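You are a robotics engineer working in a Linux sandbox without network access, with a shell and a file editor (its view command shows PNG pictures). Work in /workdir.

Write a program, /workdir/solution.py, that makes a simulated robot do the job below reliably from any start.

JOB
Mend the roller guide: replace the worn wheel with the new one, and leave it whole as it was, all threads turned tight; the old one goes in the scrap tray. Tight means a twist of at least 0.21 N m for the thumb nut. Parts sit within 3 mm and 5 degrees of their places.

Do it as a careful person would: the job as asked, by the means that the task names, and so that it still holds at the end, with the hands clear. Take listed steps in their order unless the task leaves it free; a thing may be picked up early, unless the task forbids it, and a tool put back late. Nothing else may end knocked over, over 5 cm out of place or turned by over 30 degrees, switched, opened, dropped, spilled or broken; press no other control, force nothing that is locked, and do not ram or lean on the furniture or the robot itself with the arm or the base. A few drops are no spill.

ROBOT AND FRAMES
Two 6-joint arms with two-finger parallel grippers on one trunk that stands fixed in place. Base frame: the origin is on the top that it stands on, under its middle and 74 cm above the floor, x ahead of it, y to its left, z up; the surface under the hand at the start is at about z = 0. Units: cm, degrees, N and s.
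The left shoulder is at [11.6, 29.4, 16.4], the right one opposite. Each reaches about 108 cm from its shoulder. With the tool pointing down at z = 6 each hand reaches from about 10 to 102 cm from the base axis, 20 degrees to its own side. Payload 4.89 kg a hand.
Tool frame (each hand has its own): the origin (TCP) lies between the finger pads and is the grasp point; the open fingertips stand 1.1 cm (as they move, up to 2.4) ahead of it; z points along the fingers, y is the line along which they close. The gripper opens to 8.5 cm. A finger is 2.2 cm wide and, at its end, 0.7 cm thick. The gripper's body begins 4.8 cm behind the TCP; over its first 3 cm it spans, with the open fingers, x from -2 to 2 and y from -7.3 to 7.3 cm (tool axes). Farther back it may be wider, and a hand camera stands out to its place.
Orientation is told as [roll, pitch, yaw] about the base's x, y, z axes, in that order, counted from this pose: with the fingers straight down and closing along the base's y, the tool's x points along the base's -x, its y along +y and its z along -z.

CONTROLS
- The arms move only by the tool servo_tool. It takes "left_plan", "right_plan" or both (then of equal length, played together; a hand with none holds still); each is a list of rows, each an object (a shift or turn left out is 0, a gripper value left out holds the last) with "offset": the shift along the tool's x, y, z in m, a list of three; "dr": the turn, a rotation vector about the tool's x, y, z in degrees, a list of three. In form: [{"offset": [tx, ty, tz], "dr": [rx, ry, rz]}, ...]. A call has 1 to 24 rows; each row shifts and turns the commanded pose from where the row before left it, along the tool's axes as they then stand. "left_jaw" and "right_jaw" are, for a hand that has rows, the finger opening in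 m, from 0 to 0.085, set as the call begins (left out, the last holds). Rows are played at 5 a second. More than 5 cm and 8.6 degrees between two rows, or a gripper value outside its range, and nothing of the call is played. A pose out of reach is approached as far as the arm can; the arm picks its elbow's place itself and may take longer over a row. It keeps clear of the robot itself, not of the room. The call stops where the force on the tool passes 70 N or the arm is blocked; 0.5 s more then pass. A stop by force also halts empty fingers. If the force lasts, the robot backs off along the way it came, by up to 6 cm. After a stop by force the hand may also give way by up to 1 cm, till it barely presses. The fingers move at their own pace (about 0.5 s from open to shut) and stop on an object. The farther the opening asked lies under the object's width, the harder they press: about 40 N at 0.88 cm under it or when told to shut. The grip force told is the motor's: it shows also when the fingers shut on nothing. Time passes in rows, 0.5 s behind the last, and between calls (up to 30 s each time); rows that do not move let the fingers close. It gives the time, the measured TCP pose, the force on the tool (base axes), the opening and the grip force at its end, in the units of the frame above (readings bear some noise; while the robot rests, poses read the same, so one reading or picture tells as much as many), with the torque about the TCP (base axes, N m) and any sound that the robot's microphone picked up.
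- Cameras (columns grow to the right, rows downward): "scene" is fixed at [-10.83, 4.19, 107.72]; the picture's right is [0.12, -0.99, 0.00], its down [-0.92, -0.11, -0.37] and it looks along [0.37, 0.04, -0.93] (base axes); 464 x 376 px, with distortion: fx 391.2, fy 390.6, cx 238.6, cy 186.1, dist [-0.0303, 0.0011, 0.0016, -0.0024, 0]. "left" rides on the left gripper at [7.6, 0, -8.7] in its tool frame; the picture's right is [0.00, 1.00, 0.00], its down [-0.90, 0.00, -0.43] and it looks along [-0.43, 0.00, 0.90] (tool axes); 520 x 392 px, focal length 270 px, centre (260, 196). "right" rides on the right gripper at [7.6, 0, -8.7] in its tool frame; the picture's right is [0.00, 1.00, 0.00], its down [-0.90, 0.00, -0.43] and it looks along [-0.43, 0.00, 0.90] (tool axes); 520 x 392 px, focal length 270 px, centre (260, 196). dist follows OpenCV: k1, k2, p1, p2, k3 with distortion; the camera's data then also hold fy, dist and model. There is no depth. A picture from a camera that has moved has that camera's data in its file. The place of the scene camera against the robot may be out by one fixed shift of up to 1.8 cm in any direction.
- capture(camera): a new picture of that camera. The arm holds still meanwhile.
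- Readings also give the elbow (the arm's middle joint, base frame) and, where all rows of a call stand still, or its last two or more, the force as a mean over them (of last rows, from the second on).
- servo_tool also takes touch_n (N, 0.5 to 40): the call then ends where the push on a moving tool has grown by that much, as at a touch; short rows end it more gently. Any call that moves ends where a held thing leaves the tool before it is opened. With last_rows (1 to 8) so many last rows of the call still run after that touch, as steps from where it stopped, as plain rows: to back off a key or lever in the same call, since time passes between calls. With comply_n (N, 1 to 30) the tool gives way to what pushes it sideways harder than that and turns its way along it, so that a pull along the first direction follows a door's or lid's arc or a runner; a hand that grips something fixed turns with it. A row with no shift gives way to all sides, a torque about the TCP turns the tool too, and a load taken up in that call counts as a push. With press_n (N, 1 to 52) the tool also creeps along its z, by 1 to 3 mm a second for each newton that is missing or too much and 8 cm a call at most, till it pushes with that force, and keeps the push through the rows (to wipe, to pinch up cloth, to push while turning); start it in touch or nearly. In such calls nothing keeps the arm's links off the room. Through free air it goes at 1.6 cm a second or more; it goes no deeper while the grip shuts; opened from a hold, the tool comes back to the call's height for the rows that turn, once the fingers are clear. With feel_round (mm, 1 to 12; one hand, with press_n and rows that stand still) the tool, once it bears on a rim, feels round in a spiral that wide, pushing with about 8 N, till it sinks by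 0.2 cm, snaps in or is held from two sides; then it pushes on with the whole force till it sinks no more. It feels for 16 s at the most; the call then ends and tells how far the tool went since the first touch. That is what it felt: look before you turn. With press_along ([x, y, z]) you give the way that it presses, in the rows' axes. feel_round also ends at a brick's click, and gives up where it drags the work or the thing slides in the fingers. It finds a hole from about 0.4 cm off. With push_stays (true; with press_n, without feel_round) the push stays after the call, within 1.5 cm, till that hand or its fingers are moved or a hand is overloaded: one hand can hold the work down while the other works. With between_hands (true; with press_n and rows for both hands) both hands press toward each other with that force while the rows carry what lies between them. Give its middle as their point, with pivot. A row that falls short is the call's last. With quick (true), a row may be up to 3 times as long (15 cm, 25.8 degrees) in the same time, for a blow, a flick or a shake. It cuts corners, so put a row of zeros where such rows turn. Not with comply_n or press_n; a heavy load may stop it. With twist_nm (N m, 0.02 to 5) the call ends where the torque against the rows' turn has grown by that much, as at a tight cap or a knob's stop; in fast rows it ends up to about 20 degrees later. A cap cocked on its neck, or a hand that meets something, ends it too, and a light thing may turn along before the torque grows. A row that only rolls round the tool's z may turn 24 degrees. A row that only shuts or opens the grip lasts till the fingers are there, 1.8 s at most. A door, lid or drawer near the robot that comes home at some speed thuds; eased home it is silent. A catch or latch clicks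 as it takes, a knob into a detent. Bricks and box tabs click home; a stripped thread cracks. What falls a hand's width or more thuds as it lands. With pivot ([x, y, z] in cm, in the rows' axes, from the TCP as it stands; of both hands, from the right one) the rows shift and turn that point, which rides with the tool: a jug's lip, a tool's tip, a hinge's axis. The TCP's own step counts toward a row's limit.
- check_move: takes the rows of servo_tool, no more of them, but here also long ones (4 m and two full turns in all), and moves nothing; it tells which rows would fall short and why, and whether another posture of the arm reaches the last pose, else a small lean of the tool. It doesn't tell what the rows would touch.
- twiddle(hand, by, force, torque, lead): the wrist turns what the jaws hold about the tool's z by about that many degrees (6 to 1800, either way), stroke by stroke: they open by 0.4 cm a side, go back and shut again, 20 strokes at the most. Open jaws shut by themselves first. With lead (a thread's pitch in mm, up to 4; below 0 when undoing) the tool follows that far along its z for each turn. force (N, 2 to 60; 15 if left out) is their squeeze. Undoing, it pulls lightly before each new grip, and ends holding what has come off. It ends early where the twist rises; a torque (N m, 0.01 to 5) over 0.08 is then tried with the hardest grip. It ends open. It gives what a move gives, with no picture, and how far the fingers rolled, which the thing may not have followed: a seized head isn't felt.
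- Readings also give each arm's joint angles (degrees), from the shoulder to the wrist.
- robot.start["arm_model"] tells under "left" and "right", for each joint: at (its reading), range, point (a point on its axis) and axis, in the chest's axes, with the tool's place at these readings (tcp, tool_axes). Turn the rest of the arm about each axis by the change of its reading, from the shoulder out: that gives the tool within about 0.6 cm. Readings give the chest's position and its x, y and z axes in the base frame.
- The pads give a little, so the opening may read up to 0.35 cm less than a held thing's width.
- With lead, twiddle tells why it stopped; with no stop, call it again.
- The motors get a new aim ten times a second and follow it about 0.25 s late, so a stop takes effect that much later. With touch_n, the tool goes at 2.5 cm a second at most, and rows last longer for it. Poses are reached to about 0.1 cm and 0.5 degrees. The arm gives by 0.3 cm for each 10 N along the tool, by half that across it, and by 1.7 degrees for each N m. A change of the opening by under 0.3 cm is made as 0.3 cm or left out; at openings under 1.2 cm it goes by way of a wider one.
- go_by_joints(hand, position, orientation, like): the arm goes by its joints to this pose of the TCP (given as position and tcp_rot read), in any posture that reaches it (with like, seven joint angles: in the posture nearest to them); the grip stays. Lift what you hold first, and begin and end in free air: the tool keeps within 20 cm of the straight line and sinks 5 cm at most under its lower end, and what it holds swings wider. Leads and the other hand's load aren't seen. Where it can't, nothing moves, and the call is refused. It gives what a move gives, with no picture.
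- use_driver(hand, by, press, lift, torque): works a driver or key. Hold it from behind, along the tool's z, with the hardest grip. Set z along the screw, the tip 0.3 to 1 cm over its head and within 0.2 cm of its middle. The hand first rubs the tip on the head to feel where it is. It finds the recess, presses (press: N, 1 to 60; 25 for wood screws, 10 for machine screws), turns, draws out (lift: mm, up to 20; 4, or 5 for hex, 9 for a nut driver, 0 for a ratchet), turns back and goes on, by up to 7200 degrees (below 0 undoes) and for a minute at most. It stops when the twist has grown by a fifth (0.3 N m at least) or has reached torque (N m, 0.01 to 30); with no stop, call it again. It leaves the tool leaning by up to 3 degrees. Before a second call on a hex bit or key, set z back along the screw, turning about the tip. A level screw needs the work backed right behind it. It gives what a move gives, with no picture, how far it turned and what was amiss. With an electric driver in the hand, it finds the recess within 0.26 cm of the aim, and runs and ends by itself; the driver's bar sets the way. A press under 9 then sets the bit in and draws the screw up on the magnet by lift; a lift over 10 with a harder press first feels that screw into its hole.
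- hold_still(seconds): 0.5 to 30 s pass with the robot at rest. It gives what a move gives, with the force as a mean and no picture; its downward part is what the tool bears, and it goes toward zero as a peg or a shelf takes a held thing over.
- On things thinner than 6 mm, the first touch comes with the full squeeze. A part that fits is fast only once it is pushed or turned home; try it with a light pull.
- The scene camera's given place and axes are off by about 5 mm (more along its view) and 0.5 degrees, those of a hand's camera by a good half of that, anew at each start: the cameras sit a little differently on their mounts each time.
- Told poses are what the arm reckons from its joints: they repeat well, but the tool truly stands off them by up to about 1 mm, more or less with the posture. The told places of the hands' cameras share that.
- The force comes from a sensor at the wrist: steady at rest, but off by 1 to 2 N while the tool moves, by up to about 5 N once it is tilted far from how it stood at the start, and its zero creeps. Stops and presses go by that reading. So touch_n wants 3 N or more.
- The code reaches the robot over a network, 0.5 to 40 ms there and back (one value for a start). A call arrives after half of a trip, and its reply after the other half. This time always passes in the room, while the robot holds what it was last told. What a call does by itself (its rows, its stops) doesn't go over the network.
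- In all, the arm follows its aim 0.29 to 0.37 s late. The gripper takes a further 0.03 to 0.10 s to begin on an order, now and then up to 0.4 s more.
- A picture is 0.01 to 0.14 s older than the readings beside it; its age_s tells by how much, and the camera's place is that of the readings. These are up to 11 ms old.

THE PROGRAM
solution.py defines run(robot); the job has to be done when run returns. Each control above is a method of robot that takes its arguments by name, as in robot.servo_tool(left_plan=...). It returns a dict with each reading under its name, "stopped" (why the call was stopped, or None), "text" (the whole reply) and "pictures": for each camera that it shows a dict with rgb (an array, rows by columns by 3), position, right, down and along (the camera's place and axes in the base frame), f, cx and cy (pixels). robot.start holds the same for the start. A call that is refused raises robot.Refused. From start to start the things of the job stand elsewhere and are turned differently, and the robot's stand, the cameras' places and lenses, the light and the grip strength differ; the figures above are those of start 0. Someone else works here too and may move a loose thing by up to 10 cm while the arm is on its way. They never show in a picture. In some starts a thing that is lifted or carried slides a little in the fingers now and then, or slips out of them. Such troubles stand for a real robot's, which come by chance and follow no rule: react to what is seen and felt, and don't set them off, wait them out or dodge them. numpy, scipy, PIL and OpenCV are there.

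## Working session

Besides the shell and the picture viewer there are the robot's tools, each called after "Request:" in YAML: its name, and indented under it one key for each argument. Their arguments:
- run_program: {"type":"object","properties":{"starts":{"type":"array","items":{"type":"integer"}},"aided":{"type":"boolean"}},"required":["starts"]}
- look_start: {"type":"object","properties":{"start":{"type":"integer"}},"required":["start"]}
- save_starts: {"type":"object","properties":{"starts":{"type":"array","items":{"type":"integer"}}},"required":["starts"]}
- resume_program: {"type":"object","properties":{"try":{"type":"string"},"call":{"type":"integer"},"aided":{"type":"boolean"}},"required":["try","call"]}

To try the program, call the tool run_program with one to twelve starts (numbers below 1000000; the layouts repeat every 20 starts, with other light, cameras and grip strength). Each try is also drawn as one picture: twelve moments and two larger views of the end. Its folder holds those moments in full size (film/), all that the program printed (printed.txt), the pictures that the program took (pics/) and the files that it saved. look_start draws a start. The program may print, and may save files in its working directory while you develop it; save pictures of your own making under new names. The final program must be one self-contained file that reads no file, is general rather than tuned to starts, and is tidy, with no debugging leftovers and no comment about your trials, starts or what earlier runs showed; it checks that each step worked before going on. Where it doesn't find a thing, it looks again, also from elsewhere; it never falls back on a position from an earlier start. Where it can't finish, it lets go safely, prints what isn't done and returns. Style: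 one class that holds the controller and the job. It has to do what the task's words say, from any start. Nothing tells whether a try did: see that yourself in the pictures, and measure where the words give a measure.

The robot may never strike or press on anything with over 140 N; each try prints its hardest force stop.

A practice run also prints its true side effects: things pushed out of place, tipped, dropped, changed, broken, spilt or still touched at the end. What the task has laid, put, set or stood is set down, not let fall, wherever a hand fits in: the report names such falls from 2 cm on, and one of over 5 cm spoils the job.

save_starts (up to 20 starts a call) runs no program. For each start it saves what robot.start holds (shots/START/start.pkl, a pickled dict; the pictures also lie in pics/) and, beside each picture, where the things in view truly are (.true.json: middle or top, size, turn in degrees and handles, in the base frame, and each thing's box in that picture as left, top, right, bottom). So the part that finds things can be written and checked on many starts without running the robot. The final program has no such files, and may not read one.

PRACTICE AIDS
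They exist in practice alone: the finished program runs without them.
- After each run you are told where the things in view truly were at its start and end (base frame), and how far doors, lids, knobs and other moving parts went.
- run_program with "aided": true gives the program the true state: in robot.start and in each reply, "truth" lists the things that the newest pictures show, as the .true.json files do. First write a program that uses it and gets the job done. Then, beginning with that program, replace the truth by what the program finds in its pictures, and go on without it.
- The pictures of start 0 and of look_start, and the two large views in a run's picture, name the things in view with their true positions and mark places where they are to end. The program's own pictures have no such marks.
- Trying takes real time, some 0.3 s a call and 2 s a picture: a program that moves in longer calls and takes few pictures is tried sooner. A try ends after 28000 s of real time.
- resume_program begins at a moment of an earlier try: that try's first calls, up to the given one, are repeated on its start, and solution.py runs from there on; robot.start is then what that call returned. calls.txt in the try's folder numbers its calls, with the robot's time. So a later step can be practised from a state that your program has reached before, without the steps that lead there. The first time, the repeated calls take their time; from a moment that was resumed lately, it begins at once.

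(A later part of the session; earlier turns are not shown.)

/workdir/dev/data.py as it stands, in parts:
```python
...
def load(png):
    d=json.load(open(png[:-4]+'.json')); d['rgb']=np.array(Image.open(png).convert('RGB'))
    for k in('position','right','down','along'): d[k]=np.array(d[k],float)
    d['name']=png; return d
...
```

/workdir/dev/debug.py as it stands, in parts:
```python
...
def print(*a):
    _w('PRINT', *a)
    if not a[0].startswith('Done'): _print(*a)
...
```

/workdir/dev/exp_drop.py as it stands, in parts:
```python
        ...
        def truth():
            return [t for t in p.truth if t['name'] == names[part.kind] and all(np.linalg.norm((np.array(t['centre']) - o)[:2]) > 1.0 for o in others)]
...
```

Request:
run_program:
  starts: [140,141,142,143,144,145,146,147,148,149]

```text
start 140: the program ran to its end; ended at 899 s after 544 calls; force stops 0; side effects: none; picture: runs/024_start140/film.png
truly, at the start (base frame, cm): wheel middle [26.5, 17.4, 3.0], turned -90.0 degrees; wheel middle [26.5, 17.4, 7.0], turned -90.0 degrees; wheel middle [26.5, 10.0, 7.0], turned -90.0 degrees; wheel middle [26.5, 2.6, 3.0], turned -90.0 degrees; wheel middle [26.5, 2.6, 7.0], turned -90.0 degrees; tie bar middle [26.5, 10.0, 8.8], turned -90.0 degrees; thumb nut middle [26.5, 23.2, 10.6], turned -90.0 degrees; thumb nut middle [26.5, -3.2, 10.6], turned -90.0 degrees; worn wheel middle [26.5, 10.0, 3.0], turned -90.0 degrees; scrap top [19.8, -21.6, 0.4], turned -93.0 degrees; leaflet middle [48.3, 18.3, 13.3], turned -75.0 degrees
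truly, at the end (base frame, cm): wheel middle [26.5, 17.4, 3.0], turned -90.0 degrees; wheel middle [26.5, 17.4, 7.0], turned -90.0 degrees; wheel middle [26.4, 10.0, 3.0], turned -7.0 degrees; wheel middle [26.4, 10.0, 7.0], turned -96.0 degrees; wheel middle [26.4, 2.6, 3.0], turned -90.0 degrees; wheel middle [26.4, 2.6, 7.0], turned -90.0 degrees; tie bar middle [26.4, 10.0, 8.8], turned -90.0 degrees; thumb nut middle [26.5, 23.2, 10.6], turned 32.0 degrees; thumb nut middle [26.3, -3.2, 10.6], turned 34.0 degrees; worn wheel middle [19.7, -21.2, 1.5], turned -31.0 degrees; scrap top [19.8, -21.6, 0.4], turned -93.0 degrees; guide base middle [26.4, 10.0, 5.1], turned -90.0 degrees; leaflet middle [48.3, 18.3, 13.3], turned -75.0 degrees; scrap tray middle [19.8, -21.6, 1.8], turned -93.0 degrees
Done: take off the thumb nut 1.
Done: take off the thumb nut 2.
Done: take off the tie bar.
Done: take off the upper wheel.
Done: take off the spacer.
Done: put the worn wheel in the tray.
Done: fit the new wheel.
Done: fit the spacer.
With the upper wheel: the fingers did not get it.
Done: fit the upper wheel.
Done: fit the tie bar.
Done: fit the thumb nut 2.
Done: fit the thumb nut 1.
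The guide is mended.

start 141: the program ran to its end; ended at 1027 s after 621 calls; force stops 0; side effects: none; picture: runs/024_start141/film.png
truly, at the start (base frame, cm): wheel middle [26.5, 12.4, 3.0], turned -90.0 degrees; wheel middle [26.5, 12.4, 7.0], turned -90.0 degrees; wheel middle [35.1, 19.1, 1.1], turned 40.0 degrees; wheel middle [26.5, 5.0, 7.0], turned -90.0 degrees; wheel middle [26.5, -2.4, 3.0], turned -90.0 degrees; wheel middle [26.5, -2.4, 7.0], turned -90.0 degrees; tie bar middle [26.5, 5.0, 8.8], turned -90.0 degrees; thumb nut middle [26.5, 18.2, 10.6], turned -90.0 degrees; thumb nut middle [26.5, -8.2, 10.6], turned -90.0 degrees; worn wheel middle [26.5, 5.0, 3.0], turned -90.0 degrees; scrap top [22.5, -22.8, 0.4], turned -102.0 degrees; leaflet middle [53.8, -0.2, 13.3], turned -98.0 degrees
truly, at the end (base frame, cm): wheel middle [26.3, 12.3, 3.0], turned -90.0 degrees; wheel middle [26.3, 12.3, 7.0], turned -90.0 degrees; wheel middle [26.3, 5.0, 3.0], turned -93.0 degrees; wheel middle [26.3, 4.9, 7.0], turned -91.0 degrees; wheel middle [26.2, -2.5, 3.0], turned -90.0 degrees; wheel middle [26.2, -2.4, 7.0], turned -90.0 degrees; tie bar middle [26.3, 5.0, 8.8], turned -90.0 degrees; thumb nut middle [26.3, 18.2, 10.6], turned 28.0 degrees; thumb nut middle [26.3, -8.2, 10.6], turned 11.0 degrees; worn wheel middle [22.6, -22.7, 1.5], turned -30.0 degrees; scrap top [22.5, -22.8, 0.4], turned -102.0 degrees; guide base middle [26.3, 5.0, 5.1], turned -90.0 degrees; leaflet middle [53.8, -0.2, 13.3], turned -98.0 degrees; scrap tray middle [22.5, -22.8, 1.8], turned -102.0 degrees
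Done: take off the thumb nut 1.
Done: take off the thumb nut 2.
Done: take off the tie bar.
Done: take off the upper wheel.
Done: take off the spacer.
Done: put the worn wheel in the tray.
Done: fit the new wheel.
Done: fit the spacer.
Done: fit the upper wheel.
With the tie bar: the fingers did not get it.
Done: fit the tie bar.
Done: fit the thumb nut 2.
With the thumb nut 1: it has slid in the fingers.
Done: fit the thumb nut 1.
The guide is mended.

start 142: the program ran to its end; ended at 826 s after 545 calls; force stops 0; side effects: none; picture: runs/024_start142/film.png
truly, at the start (base frame, cm): wheel middle [31.5, 12.4, 3.0], turned -90.0 degrees; wheel middle [31.5, 12.4, 7.0], turned -90.0 degrees; wheel middle [17.6, 13.4, 1.1], turned 179.0 degrees; wheel middle [31.5, 5.0, 7.0], turned -90.0 degrees; wheel middle [31.5, -2.4, 3.0], turned -90.0 degrees; wheel middle [31.5, -2.4, 7.0], turned -90.0 degrees; tie bar middle [31.5, 5.0, 8.8], turned -90.0 degrees; thumb nut middle [31.5, 18.2, 10.6], turned -90.0 degrees; thumb nut middle [31.5, -8.2, 10.6], turned -90.0 degrees; worn wheel middle [31.5, 5.0, 3.0], turned -90.0 degrees; scrap top [32.8, -23.5, 0.4], turned -122.0 degrees; leaflet middle [62.5, -2.3, 13.3], turned -105.0 degrees; scrap tray middle [32.8, -23.5, 1.8], turned -122.0 degrees; guide base middle [31.5, 5.0, 5.1], turned -90.0 degrees; tape measure middle [69.0, -47.0, 3.3], turned -70.0 degrees
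truly, at the end (base frame, cm): wheel middle [31.4, 12.4, 3.0], turned -90.0 degrees; wheel middle [31.4, 12.4, 7.0], turned -90.0 degrees; wheel middle [31.3, 5.0, 3.0], turned 178.0 degrees; wheel middle [31.3, 5.0, 7.0], turned -144.0 degrees; wheel middle [31.3, -2.4, 3.0], turned -90.0 degrees; wheel middle [31.3, -2.4, 7.0], turned -90.0 degrees; tie bar middle [31.3, 5.0, 8.8], turned -90.0 degrees; thumb nut middle [31.4, 18.2, 10.6], turned 10.0 degrees; thumb nut middle [31.3, -8.2, 10.6], turned -12.0 degrees; worn wheel middle [33.5, -23.2, 1.5], turned 165.0 degrees; scrap top [32.8, -23.5, 0.4], turned -122.0 degrees; guide base middle [31.4, 5.0, 5.1], turned -90.0 degrees; scrap tray middle [32.8, -23.5, 1.8], turned -122.0 degrees; leaflet middle [62.5, -2.3, 13.3], turned -105.0 degrees
Done: take off the thumb nut 1.
Done: take off the thumb nut 2.
Done: take off the tie bar.
Done: take off the upper wheel.
Done: take off the spacer.
Done: put the worn wheel in the tray.
Done: fit the new wheel.
Done: fit the spacer.
With the upper wheel: the fingers did not get it.
Done: fit the upper wheel.
Done: fit the tie bar.
Done: fit the thumb nut 2.
Done: fit the thumb nut 1.
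The guide is mended.

start 143: the program ran to its end; ended at 868 s after 549 calls; force stops 0; side effects: none; picture: runs/024_start143/film.png
truly, at the start (base frame, cm): wheel middle [31.5, 12.4, 3.0], turned -90.0 degrees; wheel middle [31.5, 12.4, 7.0], turned -90.0 degrees; wheel middle [27.5, 29.7, 1.1], turned -128.0 degrees; wheel middle [31.5, 5.0, 7.0], turned -90.0 degrees; wheel middle [31.5, -2.4, 3.0], turned -90.0 degrees; wheel middle [31.5, -2.4, 7.0], turned -90.0 degrees; tie bar middle [31.5, 5.0, 8.8], turned -90.0 degrees; thumb nut middle [31.5, 18.2, 10.6], turned -90.0 degrees; thumb nut middle [31.5, -8.2, 10.6], turned -90.0 degrees; worn wheel middle [31.5, 5.0, 3.0], turned -90.0 degrees; scrap top [23.6, -25.7, 0.4], turned -90.0 degrees; leaflet middle [63.1, 16.5, 13.3], turned -79.0 degrees; guide base middle [31.5, 5.0, 5.1], turned -90.0 degrees; scrap tray middle [23.6, -25.7, 1.8], turned -90.0 degrees
truly, at the end (base frame, cm): wheel middle [31.4, 12.4, 3.0], turned -90.0 degrees; wheel middle [31.4, 12.4, 7.0], turned -90.0 degrees; wheel middle [31.4, 5.0, 3.0], turned -98.0 degrees; wheel middle [31.3, 5.0, 7.0], turned -90.0 degrees; wheel middle [31.3, -2.4, 3.0], turned -90.0 degrees; wheel middle [31.3, -2.4, 7.0], turned -90.0 degrees; tie bar middle [31.3, 4.9, 8.8], turned -91.0 degrees; thumb nut middle [31.5, 18.2, 10.6], turned 29.0 degrees; thumb nut middle [31.3, -8.2, 10.6], turned 25.0 degrees; worn wheel middle [23.8, -25.6, 1.5], turned -14.0 degrees; scrap top [23.6, -25.7, 0.4], turned -90.0 degrees; guide base middle [31.4, 5.0, 5.1], turned -90.0 degrees; scrap tray middle [23.6, -25.7, 1.8], turned -90.0 degrees; leaflet middle [63.1, 16.5, 13.3], turned -79.0 degrees
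Done: take off the thumb nut 1.
Done: take off the thumb nut 2.
Done: take off the tie bar.
Done: take off the upper wheel.
Done: take off the spacer.
Done: put the worn wheel in the tray.
Done: fit the new wheel.
Done: fit the spacer.
Done: fit the upper wheel.
With the tie bar: it slipped out of the fingers.
Done: fit the tie bar.
Done: fit the thumb nut 2.
Done: fit the thumb nut 1.
The guide is mended.

start 144: the program ran to its end; ended at 862 s after 601 calls; force stops 0; side effects: none; picture: runs/024_start144/film.png
truly, at the start (base frame, cm): wheel middle [26.5, 12.4, 3.0], turned -90.0 degrees; wheel middle [26.5, 12.4, 7.0], turned -90.0 degrees; wheel middle [21.6, 28.9, 1.1], turned 87.0 degrees; wheel middle [26.5, 5.0, 7.0], turned -90.0 degrees; wheel middle [26.5, -2.4, 3.0], turned -90.0 degrees; wheel middle [26.5, -2.4, 7.0], turned -90.0 degrees; tie bar middle [26.5, 5.0, 8.8], turned -90.0 degrees; thumb nut middle [26.5, 18.2, 10.6], turned -90.0 degrees; thumb nut middle [26.5, -8.2, 10.6], turned -90.0 degrees; worn wheel middle [26.5, 5.0, 3.0], turned -90.0 degrees; scrap top [36.3, -23.5, 0.4], turned -91.0 degrees; leaflet middle [58.5, -3.5, 13.3], turned -89.0 degrees; scrap tray middle [36.3, -23.5, 1.8], turned -91.0 degrees; tape measure middle [64.0, -47.0, 3.3], turned -70.0 degrees
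truly, at the end (base frame, cm): wheel middle [26.4, 12.4, 3.0], turned -90.0 degrees; wheel middle [26.4, 12.4, 7.0], turned -90.0 degrees; wheel middle [26.4, 5.0, 3.0], turned 38.0 degrees; wheel middle [26.4, 4.9, 7.0], turned -15.0 degrees; wheel middle [26.4, -2.4, 3.0], turned -90.0 degrees; wheel middle [26.4, -2.4, 7.0], turned -90.0 degrees; tie bar middle [26.4, 4.9, 8.8], turned -90.0 degrees; thumb nut middle [26.4, 18.2, 10.6], turned 102.0 degrees; thumb nut middle [26.3, -8.2, 10.6], turned 25.0 degrees; worn wheel middle [36.2, -23.5, 1.5], turned -165.0 degrees; scrap top [36.3, -23.5, 0.4], turned -91.0 degrees; guide base middle [26.4, 5.0, 5.1], turned -90.0 degrees; leaflet middle [58.5, -3.5, 13.3], turned -89.0 degrees; scrap tray middle [36.3, -23.5, 1.8], turned -91.0 degrees
Done: take off the thumb nut 1.
Done: take off the thumb nut 2.
Done: take off the tie bar.
Done: take off the upper wheel.
Done: take off the spacer.
Done: put the worn wheel in the tray.
With the new wheel: it slipped out of the fingers.
With the new wheel: it slipped out of the fingers.
With the new wheel: it has slid in the fingers.
Done: fit the new wheel.
Done: fit the spacer.
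Done: fit the upper wheel.
Done: fit the tie bar.
Done: fit the thumb nut 2.
Done: fit the thumb nut 1.
The guide is mended.

start 145: the program ran to its end; ended at 854 s after 513 calls; force stops 0; side effects: none; picture: runs/024_start145/film.png
truly, at the start (base frame, cm): wheel middle [21.5, 17.4, 3.0], turned -90.0 degrees; wheel middle [21.5, 17.4, 7.0], turned -90.0 degrees; wheel middle [10.7, 20.5, 1.1], turned -76.0 degrees; wheel middle [21.5, 10.0, 7.0], turned -90.0 degrees; wheel middle [21.5, 2.6, 3.0], turned -90.0 degrees; wheel middle [21.5, 2.6, 7.0], turned -90.0 degrees; tie bar middle [21.5, 10.0, 8.8], turned -90.0 degrees; thumb nut middle [21.5, 23.2, 10.6], turned -90.0 degrees; thumb nut middle [21.5, -3.2, 10.6], turned -90.0 degrees; worn wheel middle [21.5, 10.0, 3.0], turned -90.0 degrees; scrap top [10.6, -12.1, 0.4], turned -90.0 degrees; leaflet middle [43.6, 1.3, 13.3], turned -97.0 degrees; guide base middle [21.5, 10.0, 5.1], turned -90.0 degrees
truly, at the end (base frame, cm): wheel middle [21.4, 17.3, 3.0], turned -90.0 degrees; wheel middle [21.4, 17.3, 7.0], turned -90.0 degrees; wheel middle [21.4, 10.0, 3.0], turned -16.0 degrees; wheel middle [21.3, 10.0, 7.0], turned -90.0 degrees; wheel middle [21.4, 2.5, 3.0], turned -90.0 degrees; wheel middle [21.4, 2.5, 7.0], turned -90.0 degrees; tie bar middle [21.3, 9.9, 8.8], turned -90.0 degrees; thumb nut middle [21.4, 23.1, 10.6], turned 25.0 degrees; thumb nut middle [21.4, -3.3, 10.6], turned 29.0 degrees; worn wheel middle [10.5, -11.4, 1.5], turned -30.0 degrees; scrap top [10.6, -12.1, 0.4], turned -90.0 degrees; guide base middle [21.4, 9.9, 5.1], turned -90.0 degrees; leaflet middle [43.6, 1.3, 13.3], turned -97.0 degrees; scrap tray middle [10.6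, -12.1, 1.8], turned -90.0 degrees
Done: take off the thumb nut 1.
Done: take off the thumb nut 2.
Done: take off the tie bar.
Done: take off the upper wheel.
Done: take off the spacer.
Done: put the worn wheel in the tray.
Done: fit the new wheel.
Done: fit the spacer.
Done: fit the upper wheel.
Done: fit the tie bar.
Done: fit the thumb nut 2.
Done: fit the thumb nut 1.
The guide is mended.

start 146: the program ran to its end; ended at 822 s after 499 calls; force stops 0; side effects: none; picture: runs/024_start146/film.png
truly, at the start (base frame, cm): wheel middle [31.5, 17.4, 3.0], turned -90.0 degrees; wheel middle [31.5, 17.4, 7.0], turned -90.0 degrees; wheel middle [41.6, 11.6, 1.1], turned -156.0 degrees; wheel middle [31.5, 10.0, 7.0], turned -90.0 degrees; wheel middle [31.5, 2.6, 3.0], turned -90.0 degrees; black spacer middle [31.5, 2.6, 5.0], turned -90.0 degrees; wheel middle [31.5, 2.6, 7.0], turned -90.0 degrees; tie bar middle [31.5, 10.0, 8.8], turned -90.0 degrees; thumb nut middle [31.5, 23.2, 10.6], turned -90.0 degrees; thumb nut middle [31.5, -3.2, 10.6], turned -90.0 degrees; worn wheel middle [31.5, 10.0, 3.0], turned -90.0 degrees; scrap top [27.5, -16.2, 0.4], turned -80.0 degrees; leaflet middle [62.0, 14.5, 13.3], turned -73.0 degrees; scrap tray middle [27.5, -16.2, 1.8], turned -80.0 degrees
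truly, at the end (base frame, cm): wheel middle [31.6, 17.3, 3.0], turned -90.0 degrees; wheel middle [31.6, 17.3, 7.0], turned -90.0 degrees; wheel middle [31.5, 9.9, 3.0], turned 143.0 degrees; wheel middle [31.5, 9.9, 7.0], turned -90.0 degrees; wheel middle [31.5, 2.5, 3.0], turned -90.0 degrees; black spacer middle [31.5, 2.5, 5.0], turned -90.0 degrees; wheel middle [31.5, 2.5, 7.0], turned -90.0 degrees; tie bar middle [31.5, 9.9, 8.8], turned -90.0 degrees; thumb nut middle [31.6, 23.1, 10.6], turned 28.0 degrees; thumb nut middle [31.4, -3.3, 10.6], turned 34.0 degrees; worn wheel middle [28.0, -16.1, 1.5], turned -150.0 degrees; scrap top [27.5, -16.2, 0.4], turned -80.0 degrees; guide base middle [31.5, 9.9, 5.1], turned -90.0 degrees; scrap tray middle [27.5, -16.2, 1.8], turned -80.0 degrees; leaflet middle [62.0, 14.5, 13.3], turned -73.0 degrees
Done: take off the thumb nut 1.
Done: take off the thumb nut 2.
Done: take off the tie bar.
Done: take off the upper wheel.
Done: take off the spacer.
Done: put the worn wheel in the tray.
Done: fit the new wheel.
Done: fit the spacer.
Done: fit the upper wheel.
Done: fit the tie bar.
Done: fit the thumb nut 2.
Done: fit the thumb nut 1.
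The guide is mended.

start 147: the program ran to its end; ended at 793 s after 478 calls; force stops 0; side effects: none; picture: runs/024_start147/film.png
truly, at the start (base frame, cm): wheel middle [31.5, 12.4, 3.0], turned -90.0 degrees; wheel middle [31.5, 12.4, 7.0], turned -90.0 degrees; wheel middle [42.5, 22.4, 1.1], turned 74.0 degrees; wheel middle [31.5, 5.0, 7.0], turned -90.0 degrees; wheel middle [31.5, -2.4, 3.0], turned -90.0 degrees; wheel middle [31.5, -2.4, 7.0], turned -90.0 degrees; tie bar middle [31.5, 5.0, 8.8], turned -90.0 degrees; thumb nut middle [31.5, 18.2, 10.6], turned -90.0 degrees; thumb nut middle [31.5, -8.2, 10.6], turned -90.0 degrees; worn wheel middle [31.5, 5.0, 3.0], turned -90.0 degrees; scrap top [33.4, -24.2, 0.4], turned -69.0 degrees; leaflet middle [55.3, -4.2, 13.3], turned -93.0 degrees; scrap tray middle [33.4, -24.2, 1.8], turned -69.0 degrees; guide base middle [31.5, 5.0, 5.1], turned -90.0 degrees
truly, at the end (base frame, cm): wheel middle [31.3, 12.4, 3.0], turned -90.0 degrees; wheel middle [31.3, 12.4, 7.0], turned -90.0 degrees; wheel middle [31.2, 5.0, 3.0], turned -121.0 degrees; wheel middle [31.2, 5.0, 7.0], turned -90.0 degrees; wheel middle [31.2, -2.4, 3.0], turned -90.0 degrees; wheel middle [31.2, -2.4, 7.0], turned -90.0 degrees; tie bar middle [31.3, 4.9, 8.8], turned -90.0 degrees; thumb nut middle [31.3, 18.2, 10.6], turned 19.0 degrees; thumb nut middle [31.3, -8.2, 10.6], turned 16.0 degrees; worn wheel middle [33.7, -24.4, 1.5], turned -165.0 degrees; scrap top [33.4, -24.2, 0.4], turned -69.0 degrees; guide base middle [31.3, 5.0, 5.1], turned -90.0 degrees; leaflet middle [55.3, -4.2, 13.3], turned -93.0 degrees; scrap tray middle [33.4, -24.2, 1.8], turned -69.0 degrees
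Done: take off the thumb nut 1.
Done: take off the thumb nut 2.
Done: take off the tie bar.
Done: take off the upper wheel.
Done: take off the spacer.
Done: put the worn wheel in the tray.
Done: fit the new wheel.
Done: fit the spacer.
Done: fit the upper wheel.
Done: fit the tie bar.
Done: fit the thumb nut 2.
Done: fit the thumb nut 1.
The guide is mended.

start 148: the program ran to its end; ended at 782 s after 495 calls; force stops 0; side effects: none; picture: runs/024_start148/film.png
truly, at the start (base frame, cm): wheel middle [31.5, 17.4, 3.0], turned -90.0 degrees; wheel middle [31.5, 17.4, 7.0], turned -90.0 degrees; wheel middle [17.4, 21.6, 1.1], turned 40.0 degrees; wheel middle [31.5, 10.0, 7.0], turned -90.0 degrees; wheel middle [31.5, 2.6, 3.0], turned -90.0 degrees; wheel middle [31.5, 2.6, 7.0], turned -90.0 degrees; tie bar middle [31.5, 10.0, 8.8], turned -90.0 degrees; thumb nut middle [31.5, 23.2, 10.6], turned -90.0 degrees; thumb nut middle [31.5, -3.2, 10.6], turned -90.0 degrees; worn wheel middle [31.5, 10.0, 3.0], turned -90.0 degrees; scrap top [40.6, -21.0, 0.4], turned -63.0 degrees; scrap tray middle [40.6, -21.0, 1.8], turned -63.0 degrees; leaflet middle [58.8, 15.0, 13.3], turned -74.0 degrees; tape measure middle [69.0, -42.0, 3.3], turned -70.0 degrees; guide base middle [31.5, 10.0, 5.1], turned -90.0 degrees
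truly, at the end (base frame, cm): wheel middle [31.4, 17.4, 3.0], turned -90.0 degrees; wheel middle [31.4, 17.4, 7.0], turned -90.0 degrees; wheel middle [31.4, 10.1, 3.0], turned 40.0 degrees; wheel middle [31.4, 10.1, 7.0], turned -89.0 degrees; wheel middle [31.4, 2.6, 3.0], turned -90.0 degrees; wheel middle [31.4, 2.6, 7.0], turned -90.0 degrees; tie bar middle [31.4, 10.1, 8.8], turned -90.0 degrees; thumb nut middle [31.4, 23.2, 10.6], turned 17.0 degrees; thumb nut middle [31.4, -3.2, 10.6], turned 29.0 degrees; worn wheel middle [40.6, -21.4, 1.5], turned -166.0 degrees; scrap top [40.6, -21.0, 0.4], turned -63.0 degrees; guide base middle [31.4, 10.0, 5.1], turned -90.0 degrees; leaflet middle [58.8, 15.0, 13.3], turned -74.0 degrees
Done: take off the thumb nut 1.
Done: take off the thumb nut 2.
Done: take off the tie bar.
Done: take off the upper wheel.
Done: take off the spacer.
Done: put the worn wheel in the tray.
Done: fit the new wheel.
Done: fit the spacer.
Done: fit the upper wheel.
Done: fit the tie bar.
Done: fit the thumb nut 2.
Done: fit the thumb nut 1.
The guide is mended.

start 149: the program ran to its end; ended at 856 s after 506 calls; force stops 0; side effects: none; picture: runs/024_start149/film.png
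truly, at the start (base frame, cm): wheel middle [26.5, 12.4, 3.0], turned -90.0 degrees; black spacer middle [26.5, 12.4, 5.0], turned -90.0 degrees; wheel middle [26.5, 12.4, 7.0], turned -90.0 degrees; wheel middle [37.0, 27.0, 1.1], turned 0.0 degrees; black spacer middle [26.5, 5.0, 5.0], turned -90.0 degrees; wheel middle [26.5, 5.0, 7.0], turned -90.0 degrees; wheel middle [26.5, -2.4, 3.0], turned -90.0 degrees; black spacer middle [26.5, -2.4, 5.0], turned -90.0 degrees; wheel middle [26.5, -2.4, 7.0], turned -90.0 degrees; tie bar middle [26.5, 5.0, 8.8], turned -90.0 degrees; thumb nut middle [26.5, 18.2, 10.6], turned -90.0 degrees; thumb nut middle [26.5, -8.2, 10.6], turned -90.0 degrees; worn wheel middle [26.5, 5.0, 3.0], turned -90.0 degrees; leaflet middle [48.1, -4.4, 13.3], turned -99.0 degrees; tape measure middle [64.0, -47.0, 3.3], turned -70.0 degrees; guide base middle [26.5, 5.0, 5.1], turned -90.0 degrees
truly, at the end (base frame, cm): wheel middle [26.2, 12.3, 3.0], turned -90.0 degrees; wheel middle [26.2, 12.3, 7.0], turned -90.0 degrees; wheel middle [26.1, 4.9, 3.0], turned 0.0 degrees; black spacer middle [26.2, 5.0, 5.0], turned -90.0 degrees; wheel middle [26.1, 4.9, 7.0], turned -90.0 degrees; wheel middle [26.1, -2.5, 3.0], turned -90.0 degrees; black spacer middle [26.1, -2.5, 5.0], turned -90.0 degrees; wheel middle [26.1, -2.5, 7.0], turned -90.0 degrees; tie bar middle [26.2, 5.0, 8.8], turned -90.0 degrees; thumb nut middle [26.2, 18.1, 10.6], turned 31.0 degrees; thumb nut middle [26.2, -8.3, 10.6], turned 97.0 degrees; worn wheel middle [20.1, -28.3, 1.5], turned -135.0 degrees; scrap top [20.5, -28.8, 0.4], turned -66.0 degrees; guide base middle [26.2, 4.9, 5.1], turned -90.0 degrees; leaflet middle [48.1, -4.4, 13.3],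 turned -99.0 degrees
Done: take off the thumb nut 1.
Done: take off the thumb nut 2.
Done: take off the tie bar.
Done: take off the upper wheel.
Done: take off the spacer.
Done: put the worn wheel in the tray.
Done: fit the new wheel.
Done: fit the spacer.
Done: fit the upper wheel.
Done: fit the tie bar.
Done: fit the thumb nut 2.
Done: fit the thumb nut 1.
The guide is mended.
```

View /workdir/runs/024_start149/film.png

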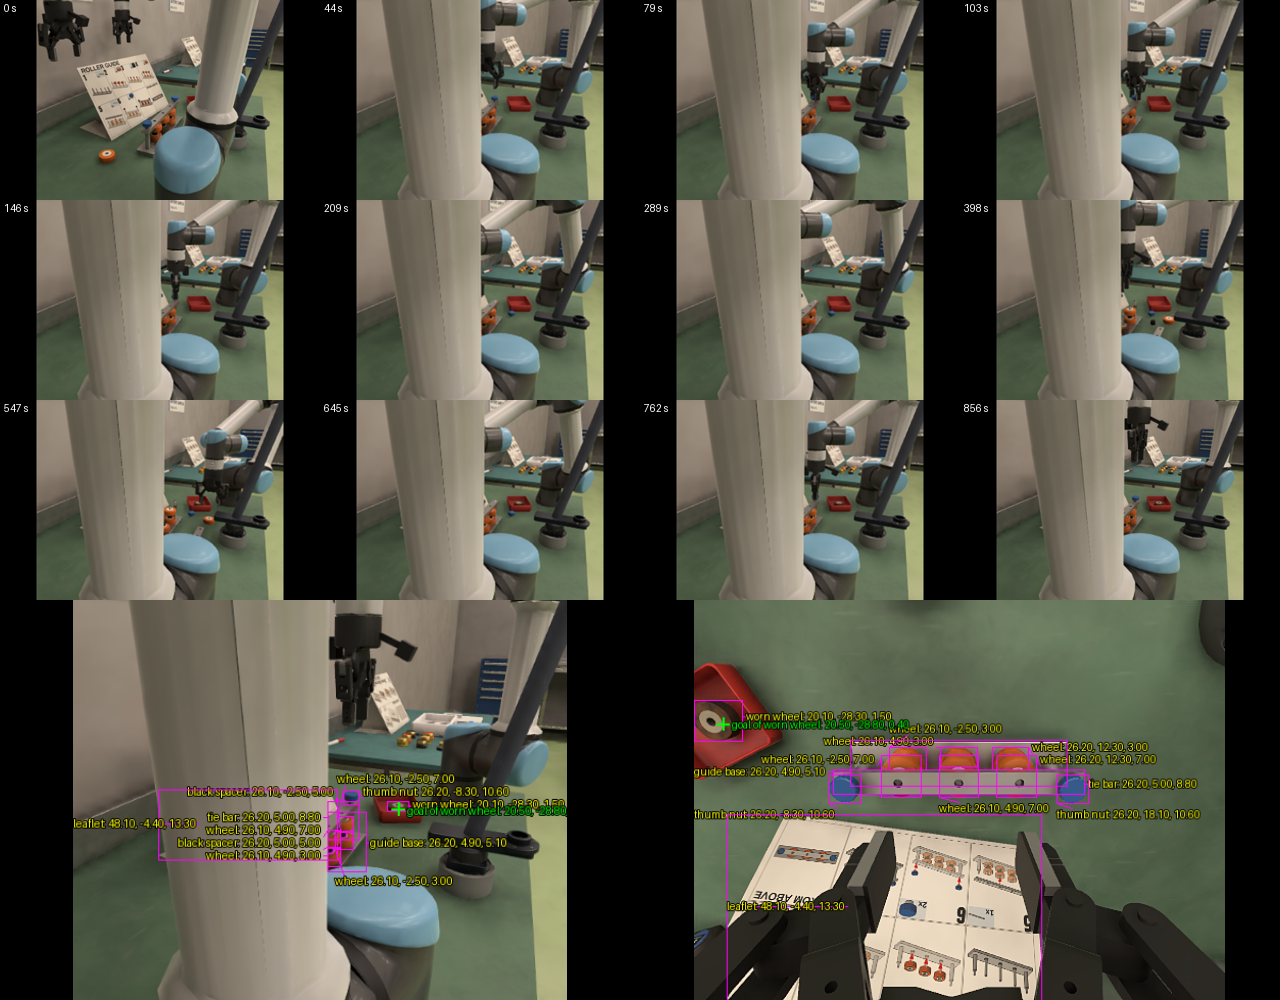

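```bash
cd /workdir; ls runs/024_start149; tail -40 runs/024_start149/calls.txt | cut -c1-220; ls runs | tail -30
```

```text
calls.txt
film
film.png
pics
printed.txt
solution.py
467 780.9 s servo_tool
468 782.0 s servo_tool
469 785.7 s servo_tool
470 787.4 s servo_tool
471 790.9 s servo_tool
472 791.9 s servo_tool
473 795.6 s servo_tool
474 797.3 s servo_tool
475 800.8 s servo_tool
476 801.9 s servo_tool
477 805.5 s servo_tool
478 807.3 s servo_tool
479 810.7 s servo_tool
480 811.8 s servo_tool
481 815.5 s servo_tool
482 817.4 s servo_tool
483 823.8 s servo_tool
484 825.8 s servo_tool
485 829.4 s servo_tool
486 831.1 s servo_tool
487 834.9 s servo_tool
488 836.0 s servo_tool
489 837.6 s servo_tool
490 838.7 s servo_tool
491 839.8 s servo_tool
492 840.9 s servo_tool
493 841.9 s servo_tool
494 843.0 s servo_tool
495 844.1 s servo_tool
496 845.1 s servo_tool
497 846.2 s servo_tool
498 847.3 s servo_tool
499 850.2 s servo_tool
500 851.0 s servo_tool
501 851.1 s capture
502 852.2 s servo_tool
503 853.1 s servo_tool
504 853.1 s capture
505 854.2 s servo_tool
506 855.9 s servo_tool
021_start97
021_start99
022_start101
022_start105
022_start107
022_start109
022_start110
022_start112
022_start114
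022_start115
022_start116
022_start118
023_start120
023_start122
023_start125
023_start129
023_start130
023_start133
023_start135
023_start137
024_start140
024_start141
024_start142
024_start143
024_start144
024_start145
024_start146
024_start147
024_start148
024_start149
```

```bash
cd /workdir; cat dev/lg.py; cat dev/lr.py; cat dev/t12.py; cat dev/off.py 2>/dev/null | head -40; for r in 137 130 125; do echo == $r; python dev/lr.py 023_start$r | tail -25 | cut -c1-230; done
```

```text
#!/usr/bin/env python3
"""lg.py run [from_pattern [n]] : compact log"""
import sys,re,glob
d=sorted(glob.glob('/workdir/runs/*'+sys.argv[1]))[-1]
L=open(d+'/log.txt').read().split('\n')
def c(l): return re.sub(r"np\.float64|right_|'|\s+(?=\s)|0{6,}\d|9{6,}\d",'',l).replace(', ',',')[:230]
if len(sys.argv)==2:
    print('\n'.join(c(l) for l in L if not l.startswith('  #') and '> match' not in l and not re.match(r'locate_guide|close_in|set_down|   > (ease False|holds_fast True|sight roller guide True|spot_is_free True)',l) or 'STOP [' in l or 'heard' in l))
else:
    a=sys.argv[2]; n=int(sys.argv[3]) if len(sys.argv)>3 else 30; k=int(sys.argv[4]) if len(sys.argv)>4 else 0
    i=[j for j,l in enumerate(L) if re.search(a,l)][k]
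    print('\n'.join(c(l) for l in (L[i:i+n] if n>0 else L[max(0,i+n):i+2])))
import sys,re,glob
d=sorted(glob.glob('/workdir/runs/*'+sys.argv[1]))[-1]
L=open(d+'/log.txt').read().split('\n')
def c(l): return re.sub(r"np\.float64|np\.int64|array|right_|'|\s+(?=\s)|0{6,}\d|9{6,}\d",'',l).replace(', ',',')[:200]
n=0
for l in L:
    m=re.match(r'  # (\d+)',l)
    if m: n=m.group(1)
    if re.search(r'^DROP|> examine|^RECOVERED|^FAILED|^PRINT|^set_upright|^drag_clear|has_room False|REFUSED',l):
        print(n,c(l) if not l.startswith('set_up') and not l.startswith('drag') else l[:12])
from t10 import *
from collections import Counter
C=Counter()
for x in exams(['014','015','020','021','022']):
    if x.kind!='spacer': continue
    m,part,V=redo(x); part.seat=(0.0,4.1)
    m.things=x.others
    info={}
    rp=m.resting_pose; cr=m.crossing
    def rp2(*a): r=rp(*a); info['mis']=round(r[2],2); info['mid']=a[1].round(1); info['n']=len(a[2]); info['res']=round(cr(a[2])[1].max(),2); return r
    m.resting_pose=rp2
    lie=m.examine(part,x.point)
    true=[c for c in x.near if np.linalg.norm((np.array(c[0])-x.point)[:2])<3.0 and not (x.kind in('spacer','wheel') and c[0][2] in (3.0,5.0,7.0))]
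    if true:
        ok=lie is not None and np.linalg.norm((lie.middle-true[0][0])[:2])<1.2
        C[x.kind,'true',ok]+=1
        if not ok: print('MISS',x.run,x.n,x.kind,true,info,lie and lie.middle)
    else:
        C[x.kind,'none',lie is not None]+=1
        if lie: print('extra',x.run,x.n,x.kind,x.near,info,((lie.middle-m.guide.point)@m.guide.axes).round(1))
print(C)
import sys,pickle,time; sys.path.insert(0,'/workdir/dev')
from data import *
from core import *
np.set_printoptions(precision=2,suppress=True,linewidth=200)
class Fake:
    Refused=KeyboardInterrupt
    def __init__(s,n=0): s.start=pickle.load(open(f'/workdir/shots/{n}/start.pkl','rb')); s.next=None
    def capture(s,camera): return {'pictures':{camera:s.next}}
def see(m,d): m.robot.next=d; return m.look()
def calib(m,V):
    f=m.match(V,m.guide,[1,1,0,0,0,2],mount=[.4]*3+[.5]*3,reach=10); m.guide.point,m.guide.axes,m.mount['right']=f.point,f.axes,f.mount; return f
== 137
96 PRINT Done: take off the thumb nut 1.
153 PRINT Done: take off the thumb nut 2.
166 DROP tie bar [35.37 0.29 16. ]
168 PRINT With the tie bar: it slipped out of the fingers.
204  > examine tie bar [29.4 0.01 0. ] (([29.28,-0.32,1. ]),0,179.57355499267578,2) TRUE []
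204 drag_clear t
231  > examine tie bar [29.43 0.3 0. ] (([29.38,-1.42,1. ]),0,180.356781989336,3) TRUE []
231 drag_clear t
258  > examine tie bar [29.48 0.28 0. ] (([29.27,-0.34,1. ]),0,179.53739166259766,3) TRUE []
258 drag_clear t
285  > examine tie bar [29.43 0.25 0. ] (([29.65,0.05,1. ]),0,179.78511810302734,3) TRUE []
285 drag_clear t
312  > examine tie bar [29.43 0.26 0. ] (([29.6 ,0.06,1. ]),0,179.91622161865234,3) TRUE []
312 drag_clear t
339  > examine tie bar [29.42 0.24 0. ] (([29.22,-0.28,1. ]),0,179.30288696289062,3) TRUE []
339 drag_clear t
366  > examine tie bar [29.41 0.3 0. ] (([29.35,-1.29,1. ]),0,180.42134806513786,3) TRUE []
366 drag_clear t
393  > examine tie bar [29.39 0.29 0. ] (([29.63,0.06,1. ]),0,179.8791961669922,3) TRUE []
393 drag_clear t
399 PRINT Stopped: the tie bar cannot be stood upright. Not done: take off the tie bar; take off the upper wheel; take off the spacer; put the worn wheel in the tray; fit the new wheel; fit the spacer; fi
== 130
692 PRINT Done: fit the upper wheel.
708 DROP tie bar [26.94 -5.29 16.06]
710 PRINT With the tie bar: it slipped out of the fingers.
736  > examine tie bar [30.99 -7.56 0. ] (([30.97,-7.41,1. ]),0,148.65642547607422,2) TRUE [([31.0,-7.5,0.6],180,-121.0)]
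736  > has_room False
736 drag_clear t
800  > examine tie bar [56.96 59.91 0. ] None TRUE []
822  > examine tie bar [ 7.36 -24.14 0. ] None TRUE []
846 PRINT With the tie bar: the fingers did not get it.
907  > examine tie bar [56.37 60.46 0. ] None TRUE []
929  > examine tie bar [ 8.32 -23.04 0. ] None TRUE []
949 PRINT With the tie bar: the fingers did not get it.
1010  > examine tie bar [56.94 60.47 0. ] None TRUE []
1032  > examine tie bar [ 7.22 -24.36 0. ] None TRUE []
1053 PRINT With the tie bar: the fingers did not get it.
1114  > examine tie bar [56.74 60.16 0. ] None TRUE []
1136  > examine tie bar [ 7.22 -24.21 0. ] None TRUE []
1160 PRINT With the tie bar: the fingers did not get it.
1221  > examine tie bar [56.32 60.48 0. ] None TRUE []
1244  > examine tie bar [ 7. -24.77 0. ] None TRUE []
1267 PRINT With the tie bar: the fingers did not get it.
1328  > examine tie bar [56.49 60.18 0. ] None TRUE []
1350  > examine tie bar [ 7.77 -24.06 0. ] None TRUE []
1371 PRINT With the tie bar: the fingers did not get it.
1373 PRINT Stopped: too many mishaps with the tie bar. Not done: fit the tie bar; fit the thumb nut 2; fit the thumb nut 1; check the guide.
== 125
95 PRINT Done: take off the thumb nut 1.
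155 PRINT Done: take off the thumb nut 2.
170 DROP tie bar [27.93 1.9 32.06]
172 PRINT With the tie bar: it slipped out of the fingers.
201  > examine tie bar [27.94 2.1 0. ] (([27.94,2.05,1. ]),0,185.91343688964844,4) TRUE [([27.9,2.1,0.6],0,-84.0)]
201  > has_room False
201 drag_clear t
258 PRINT With the tie bar: the fingers did not get it.
307 PRINT With the tie bar: the fingers did not get it.
356 PRINT With the tie bar: the fingers did not get it.
385  > examine tie bar [29.89 4.21 0. ] None TRUE [([29.9,2.4,0.6],0,-86.0)]
428 PRINT With the tie bar: the fingers did not get it.
476 PRINT With the tie bar: the fingers did not get it.
505  > examine tie bar [29.9 4.24 0. ] None TRUE [([29.9,2.4,0.6],0,-86.0)]
546 PRINT With the tie bar: the fingers did not get it.
548 PRINT Stopped: too many mishaps with the tie bar. Not done: take off the tie bar; take off the upper wheel; take off the spacer; put the worn wheel in the tray; fit the new wheel; fit the spacer; fit 
```

```bash
cd /workdir; cat dev/mont.py; cat dev/t10.py; cat dev/data.py; ls runs/023_start137/pics | head -60 | tr '\n' ' '; python dev/lg.py 023_start137 'PRINT With the tie' 60 | grep -v '^ #' | cut -c1-170
```

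```text
import sys
from PIL import Image, ImageDraw
out=sys.argv[1]; cols=int(sys.argv[2]); sc=float(sys.argv[3]); fs=sys.argv[4:]
w,h=int(520*sc),int(392*sc)
W=Image.new('RGB',(w*cols,h*((len(fs)+cols-1)//cols)))
for i,f in enumerate(fs):
    im=Image.open(f).convert('RGB'); im=im.resize((int(im.width*sc),int(im.height*sc)),Image.BICUBIC)
    ImageDraw.Draw(im).text((3,3),'/'.join(f.split('/')[-3:]),fill=(255,255,0))
    W.paste(im,(w*(i%cols),h*(i//cols)))
W.save(out)
from off import *
import glob,json,cv2
def exams(runs):
    for run in sorted(sum([glob.glob(f'/workdir/runs/{r}_*') for r in runs],[])):
        try: E=pickle.load(open(run+'/exam.pkl','rb'))
        except FileNotFoundError: continue
        T=pickle.load(open(run+'/truth.pkl','rb'))
        F=sorted((f for f in glob.glob(run+'/pics/*.png') if 'scene' not in f and not f.split('/')[-1].startswith('000')),key=lambda f:int(f.split('/')[-1].split('_')[0]))
        assert len(F)==len(T),(len(F),len(T))
        k=0
        for kind,point,cams,hand,mount,near,others in E:
            if not cams: continue
            while not np.array_equal([t[5] for t in T[k:k+len(cams)]],cams): k+=1
            yield SimpleNamespace(run=run[14:],n=T[k][0],kind=kind,point=point,files=F[k:k+len(cams)],hand=hand,mount=mount,near=near,others=others)
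            k+=1
def redo(x):
    m=GuideMender(Fake(0)); m.mount=x.mount; m.hand=x.hand; m.guide=x.others[0]; m.things=[m.guide]+[t for t in m.rollers if t.seat[0]!=0]
    part=m.thing(x.kind,x.kind); V=[see(m,load(f)) for f in x.files]
    m.use=lambda h:None; m.views_of=lambda p,h:V
    return m,part,V
if __name__=='__main__':
    tiles=[]; seen=set()
    for x in exams(['013','014','015']):
        if x.kind!='spacer' or len(x.near)!=1 or x.near[0][0][2]>3: continue
        key=(x.run,tuple(x.near[0][0]))
        if key in seen: continue
        seen.add(key)
        m,part,V=redo(x); lie=m.examine(part,x.point); c,t,y=x.near[0]; rings=lie and lie.middle+0.75*UP+np.array([m.circle(r,0.,24)[0] for r in (.25,.8)]); print(lie and np.array([(lambda s:np.median(s[0])/(1+np.median(s[1])))(m.sample(v.rgb,m.project(v,rings)).mean(axis=2)) for v in lie.views]),end=' ')
        ok=lie and (lie.tilt==0)==(t in (0,180))
        print(x.run,x.n,c,t,y,'->',lie and (lie.middle,lie.tilt,lie.way,len(lie.views)),'' if ok else 'WRONG')
        if not ok:
            row=[]
            for v in V:
                u=m.project(v,np.array(c)); im=cv2.resize(v.rgb.astype(np.uint8),None,fx=3,fy=3,interpolation=cv2.INTER_CUBIC)
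                for b in m.blobs(v,part): cv2.polylines(im,[np.int32(b.outline*3+1)],True,(255,255,0),1)
                row.append(cv2.getRectSubPix(im,(150,150),(float(u[0]*3),float(u[1]*3))))
            while len(row)<4: row.append(0*row[0])
            im=np.hstack(row); cv2.putText(im,f'{x.run} {x.n} {t}',(2,12),0,0.45,(255,255,0),1); tiles.append(im)
    if len(tiles)%2: tiles.append(0*tiles[0])
    Image.fromarray(np.vstack([np.hstack(tiles[i:i+2]) for i in range(0,len(tiles),2)])).save('m.png')
import json,glob,re,numpy as np
from PIL import Image
def load(png):
    d=json.load(open(png[:-4]+'.json')); d['rgb']=np.array(Image.open(png).convert('RGB'))
    for k in('position','right','down','along'): d[k]=np.array(d[k],float)
    d['name']=png; return d
def pics(run,cam='right'): return [load(p) for p in sorted(glob.glob(f'/workdir/runs/{run}/pics/*_{cam}.png'))]
S8=[0,2,3,5,6,8,9,10,12,13,16,18]
def truth8(s):
    t=open(f'/workdir/runs/008_start{s}/printed.txt').read()
    v=[float(x) for x in re.findall(r'-?\d+\.\d+',t[t.index('TRUTH'):])]
    return v[:2],v[2:4],v[4:7]
def proj(d,P):
    q=(np.array(P,float)-d['position'])@np.array([d['right'],d['down'],d['along']]).T
    return q[...,:2]/q[...,2:]*d['f']+[d['cx'],d['cy']]
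000_left.json 000_left.png 000_right.json 000_right.png 000_scene.json 000_scene.png 012_right.json 012_right.png 016_right.json 016_right.png 021_right.json 021_right.png 026_right.json 026_right.png 030_right.json 030_right.png 033_right.json 033_right.png 037_right.json 037_right.png 040_right.json 040_right.png 044_right.json 044_right.png 048_right.json 048_right.png 124_right.json 124_right.png 190_right.json 190_right.png 208_right.json 208_right.png 211_right.json 211_right.png 215_right.json 215_right.png 220_right.json 220_right.png 224_right.json 224_right.png 228_right.json 228_right.png 232_right.json 232_right.png 237_right.json 237_right.png 241_right.json 241_right.png 252_right.json 252_right.png 257_right.json 257_right.png 261_right.json 261_right.png 265_right.json 265_right.png 269_right.json 269_right.png 280_right.json 280_right.png PRINT With the tie bar: it slipped out of the fingers.
back_off 
set_aside tie bar 
locate_guide 
 > match roller guide [34.33 0.06 0. ] [ 0. 0. 90.05] 0.5
 > match roller guide [31.35 0.07 0. ] [ 0. 0. 89.91] 0.29
 > sight roller guide True [34.33 0.06 0. ] 90.05
 > match roller guide [34.35 0.07 0. ] [ 0. 0. 90.06] 0.5
 > match roller guide [34.35 0.07 0. ] [ 0. 0. 90.06] 0.5
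 > sight roller guide True [34.35 0.07 0. ] 90.06
 > examine tie bar [29.4 0.01 0. ] (array([29.28,-0.32,1. ]),0,179.57355499267578,2) TRUE []
 > match tie bar [29.69 0.57 0. ] [ 0. 0. 89.54] 0.42
 > match tie bar [56.06 -0.37 0. ] [ 0. 0. 99.82] 0.21
 > match tie bar [29.61 0.47 0. ] [ 0. 0. 89.81] 0.42
 > match tie bar [29.68 -0.48 0. ] [ 0. 0. 89.55] 0.42
 > match tie bar [29.61 0.47 0. ] [ 0. 0. 89.81] 0.42
 > sight tie bar False [29.28 -0.32 0. ] 89.89
drag_clear tie bar view 
```

```bash
cd /workdir; python dev/mont.py dev/m.png 3 1 $(ls runs/023_start137/pics/*_right.png | sed -n '13,15p') $(ls runs/023_start125/pics/*_right.png | sed -n '19,21p'); ls runs/023_start130/pics/*_right.png | wc -l; python - <<'E'
import pickle
for r in ('137','125','130'):
    T=pickle.load(open(f'/workdir/runs/023_start{r}/truth.pkl','rb'))
    print(r,[t[0] for t in T][:70])
E
```

```text
175
137 [10, 13, 17, 21, 24, 27, 30, 33, 36, 39, 99, 156, 173, 176, 180, 184, 188, 192, 196, 200, 204, 214, 219, 223, 227, 231, 241, 246, 250, 254, 258, 268, 273, 277, 281, 285, 295, 300, 304, 308, 312, 322, 327, 331, 335, 339, 349, 354, 358, 362, 366, 376, 381, 385, 389, 393]
125 [9, 12, 16, 20, 23, 26, 29, 32, 35, 38, 99, 159, 176, 180, 186, 192, 197, 201, 213, 219, 224, 229, 233, 236, 240, 243, 246, 249, 252, 263, 267, 271, 275, 279, 282, 285, 289, 292, 295, 298, 301, 312, 316, 320, 324, 328, 331, 334, 338, 341, 344, 347, 350, 361, 365, 370, 376, 381, 385, 391, 395, 399, 402, 405, 409, 412, 415, 418, 421, 433]
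130 [10, 13, 17, 21, 24, 27, 31, 34, 37, 40, 101, 160, 176, 180, 184, 188, 192, 196, 200, 204, 208, 211, 214, 219, 225, 231, 236, 240, 243, 246, 249, 253, 276, 293, 297, 302, 306, 310, 314, 326, 330, 335, 339, 343, 347, 358, 363, 367, 371, 375, 394, 399, 403, 407, 411, 414, 433, 450, 455, 458, 463, 468, 476, 480, 494, 498, 502, 506, 511, 516]
```

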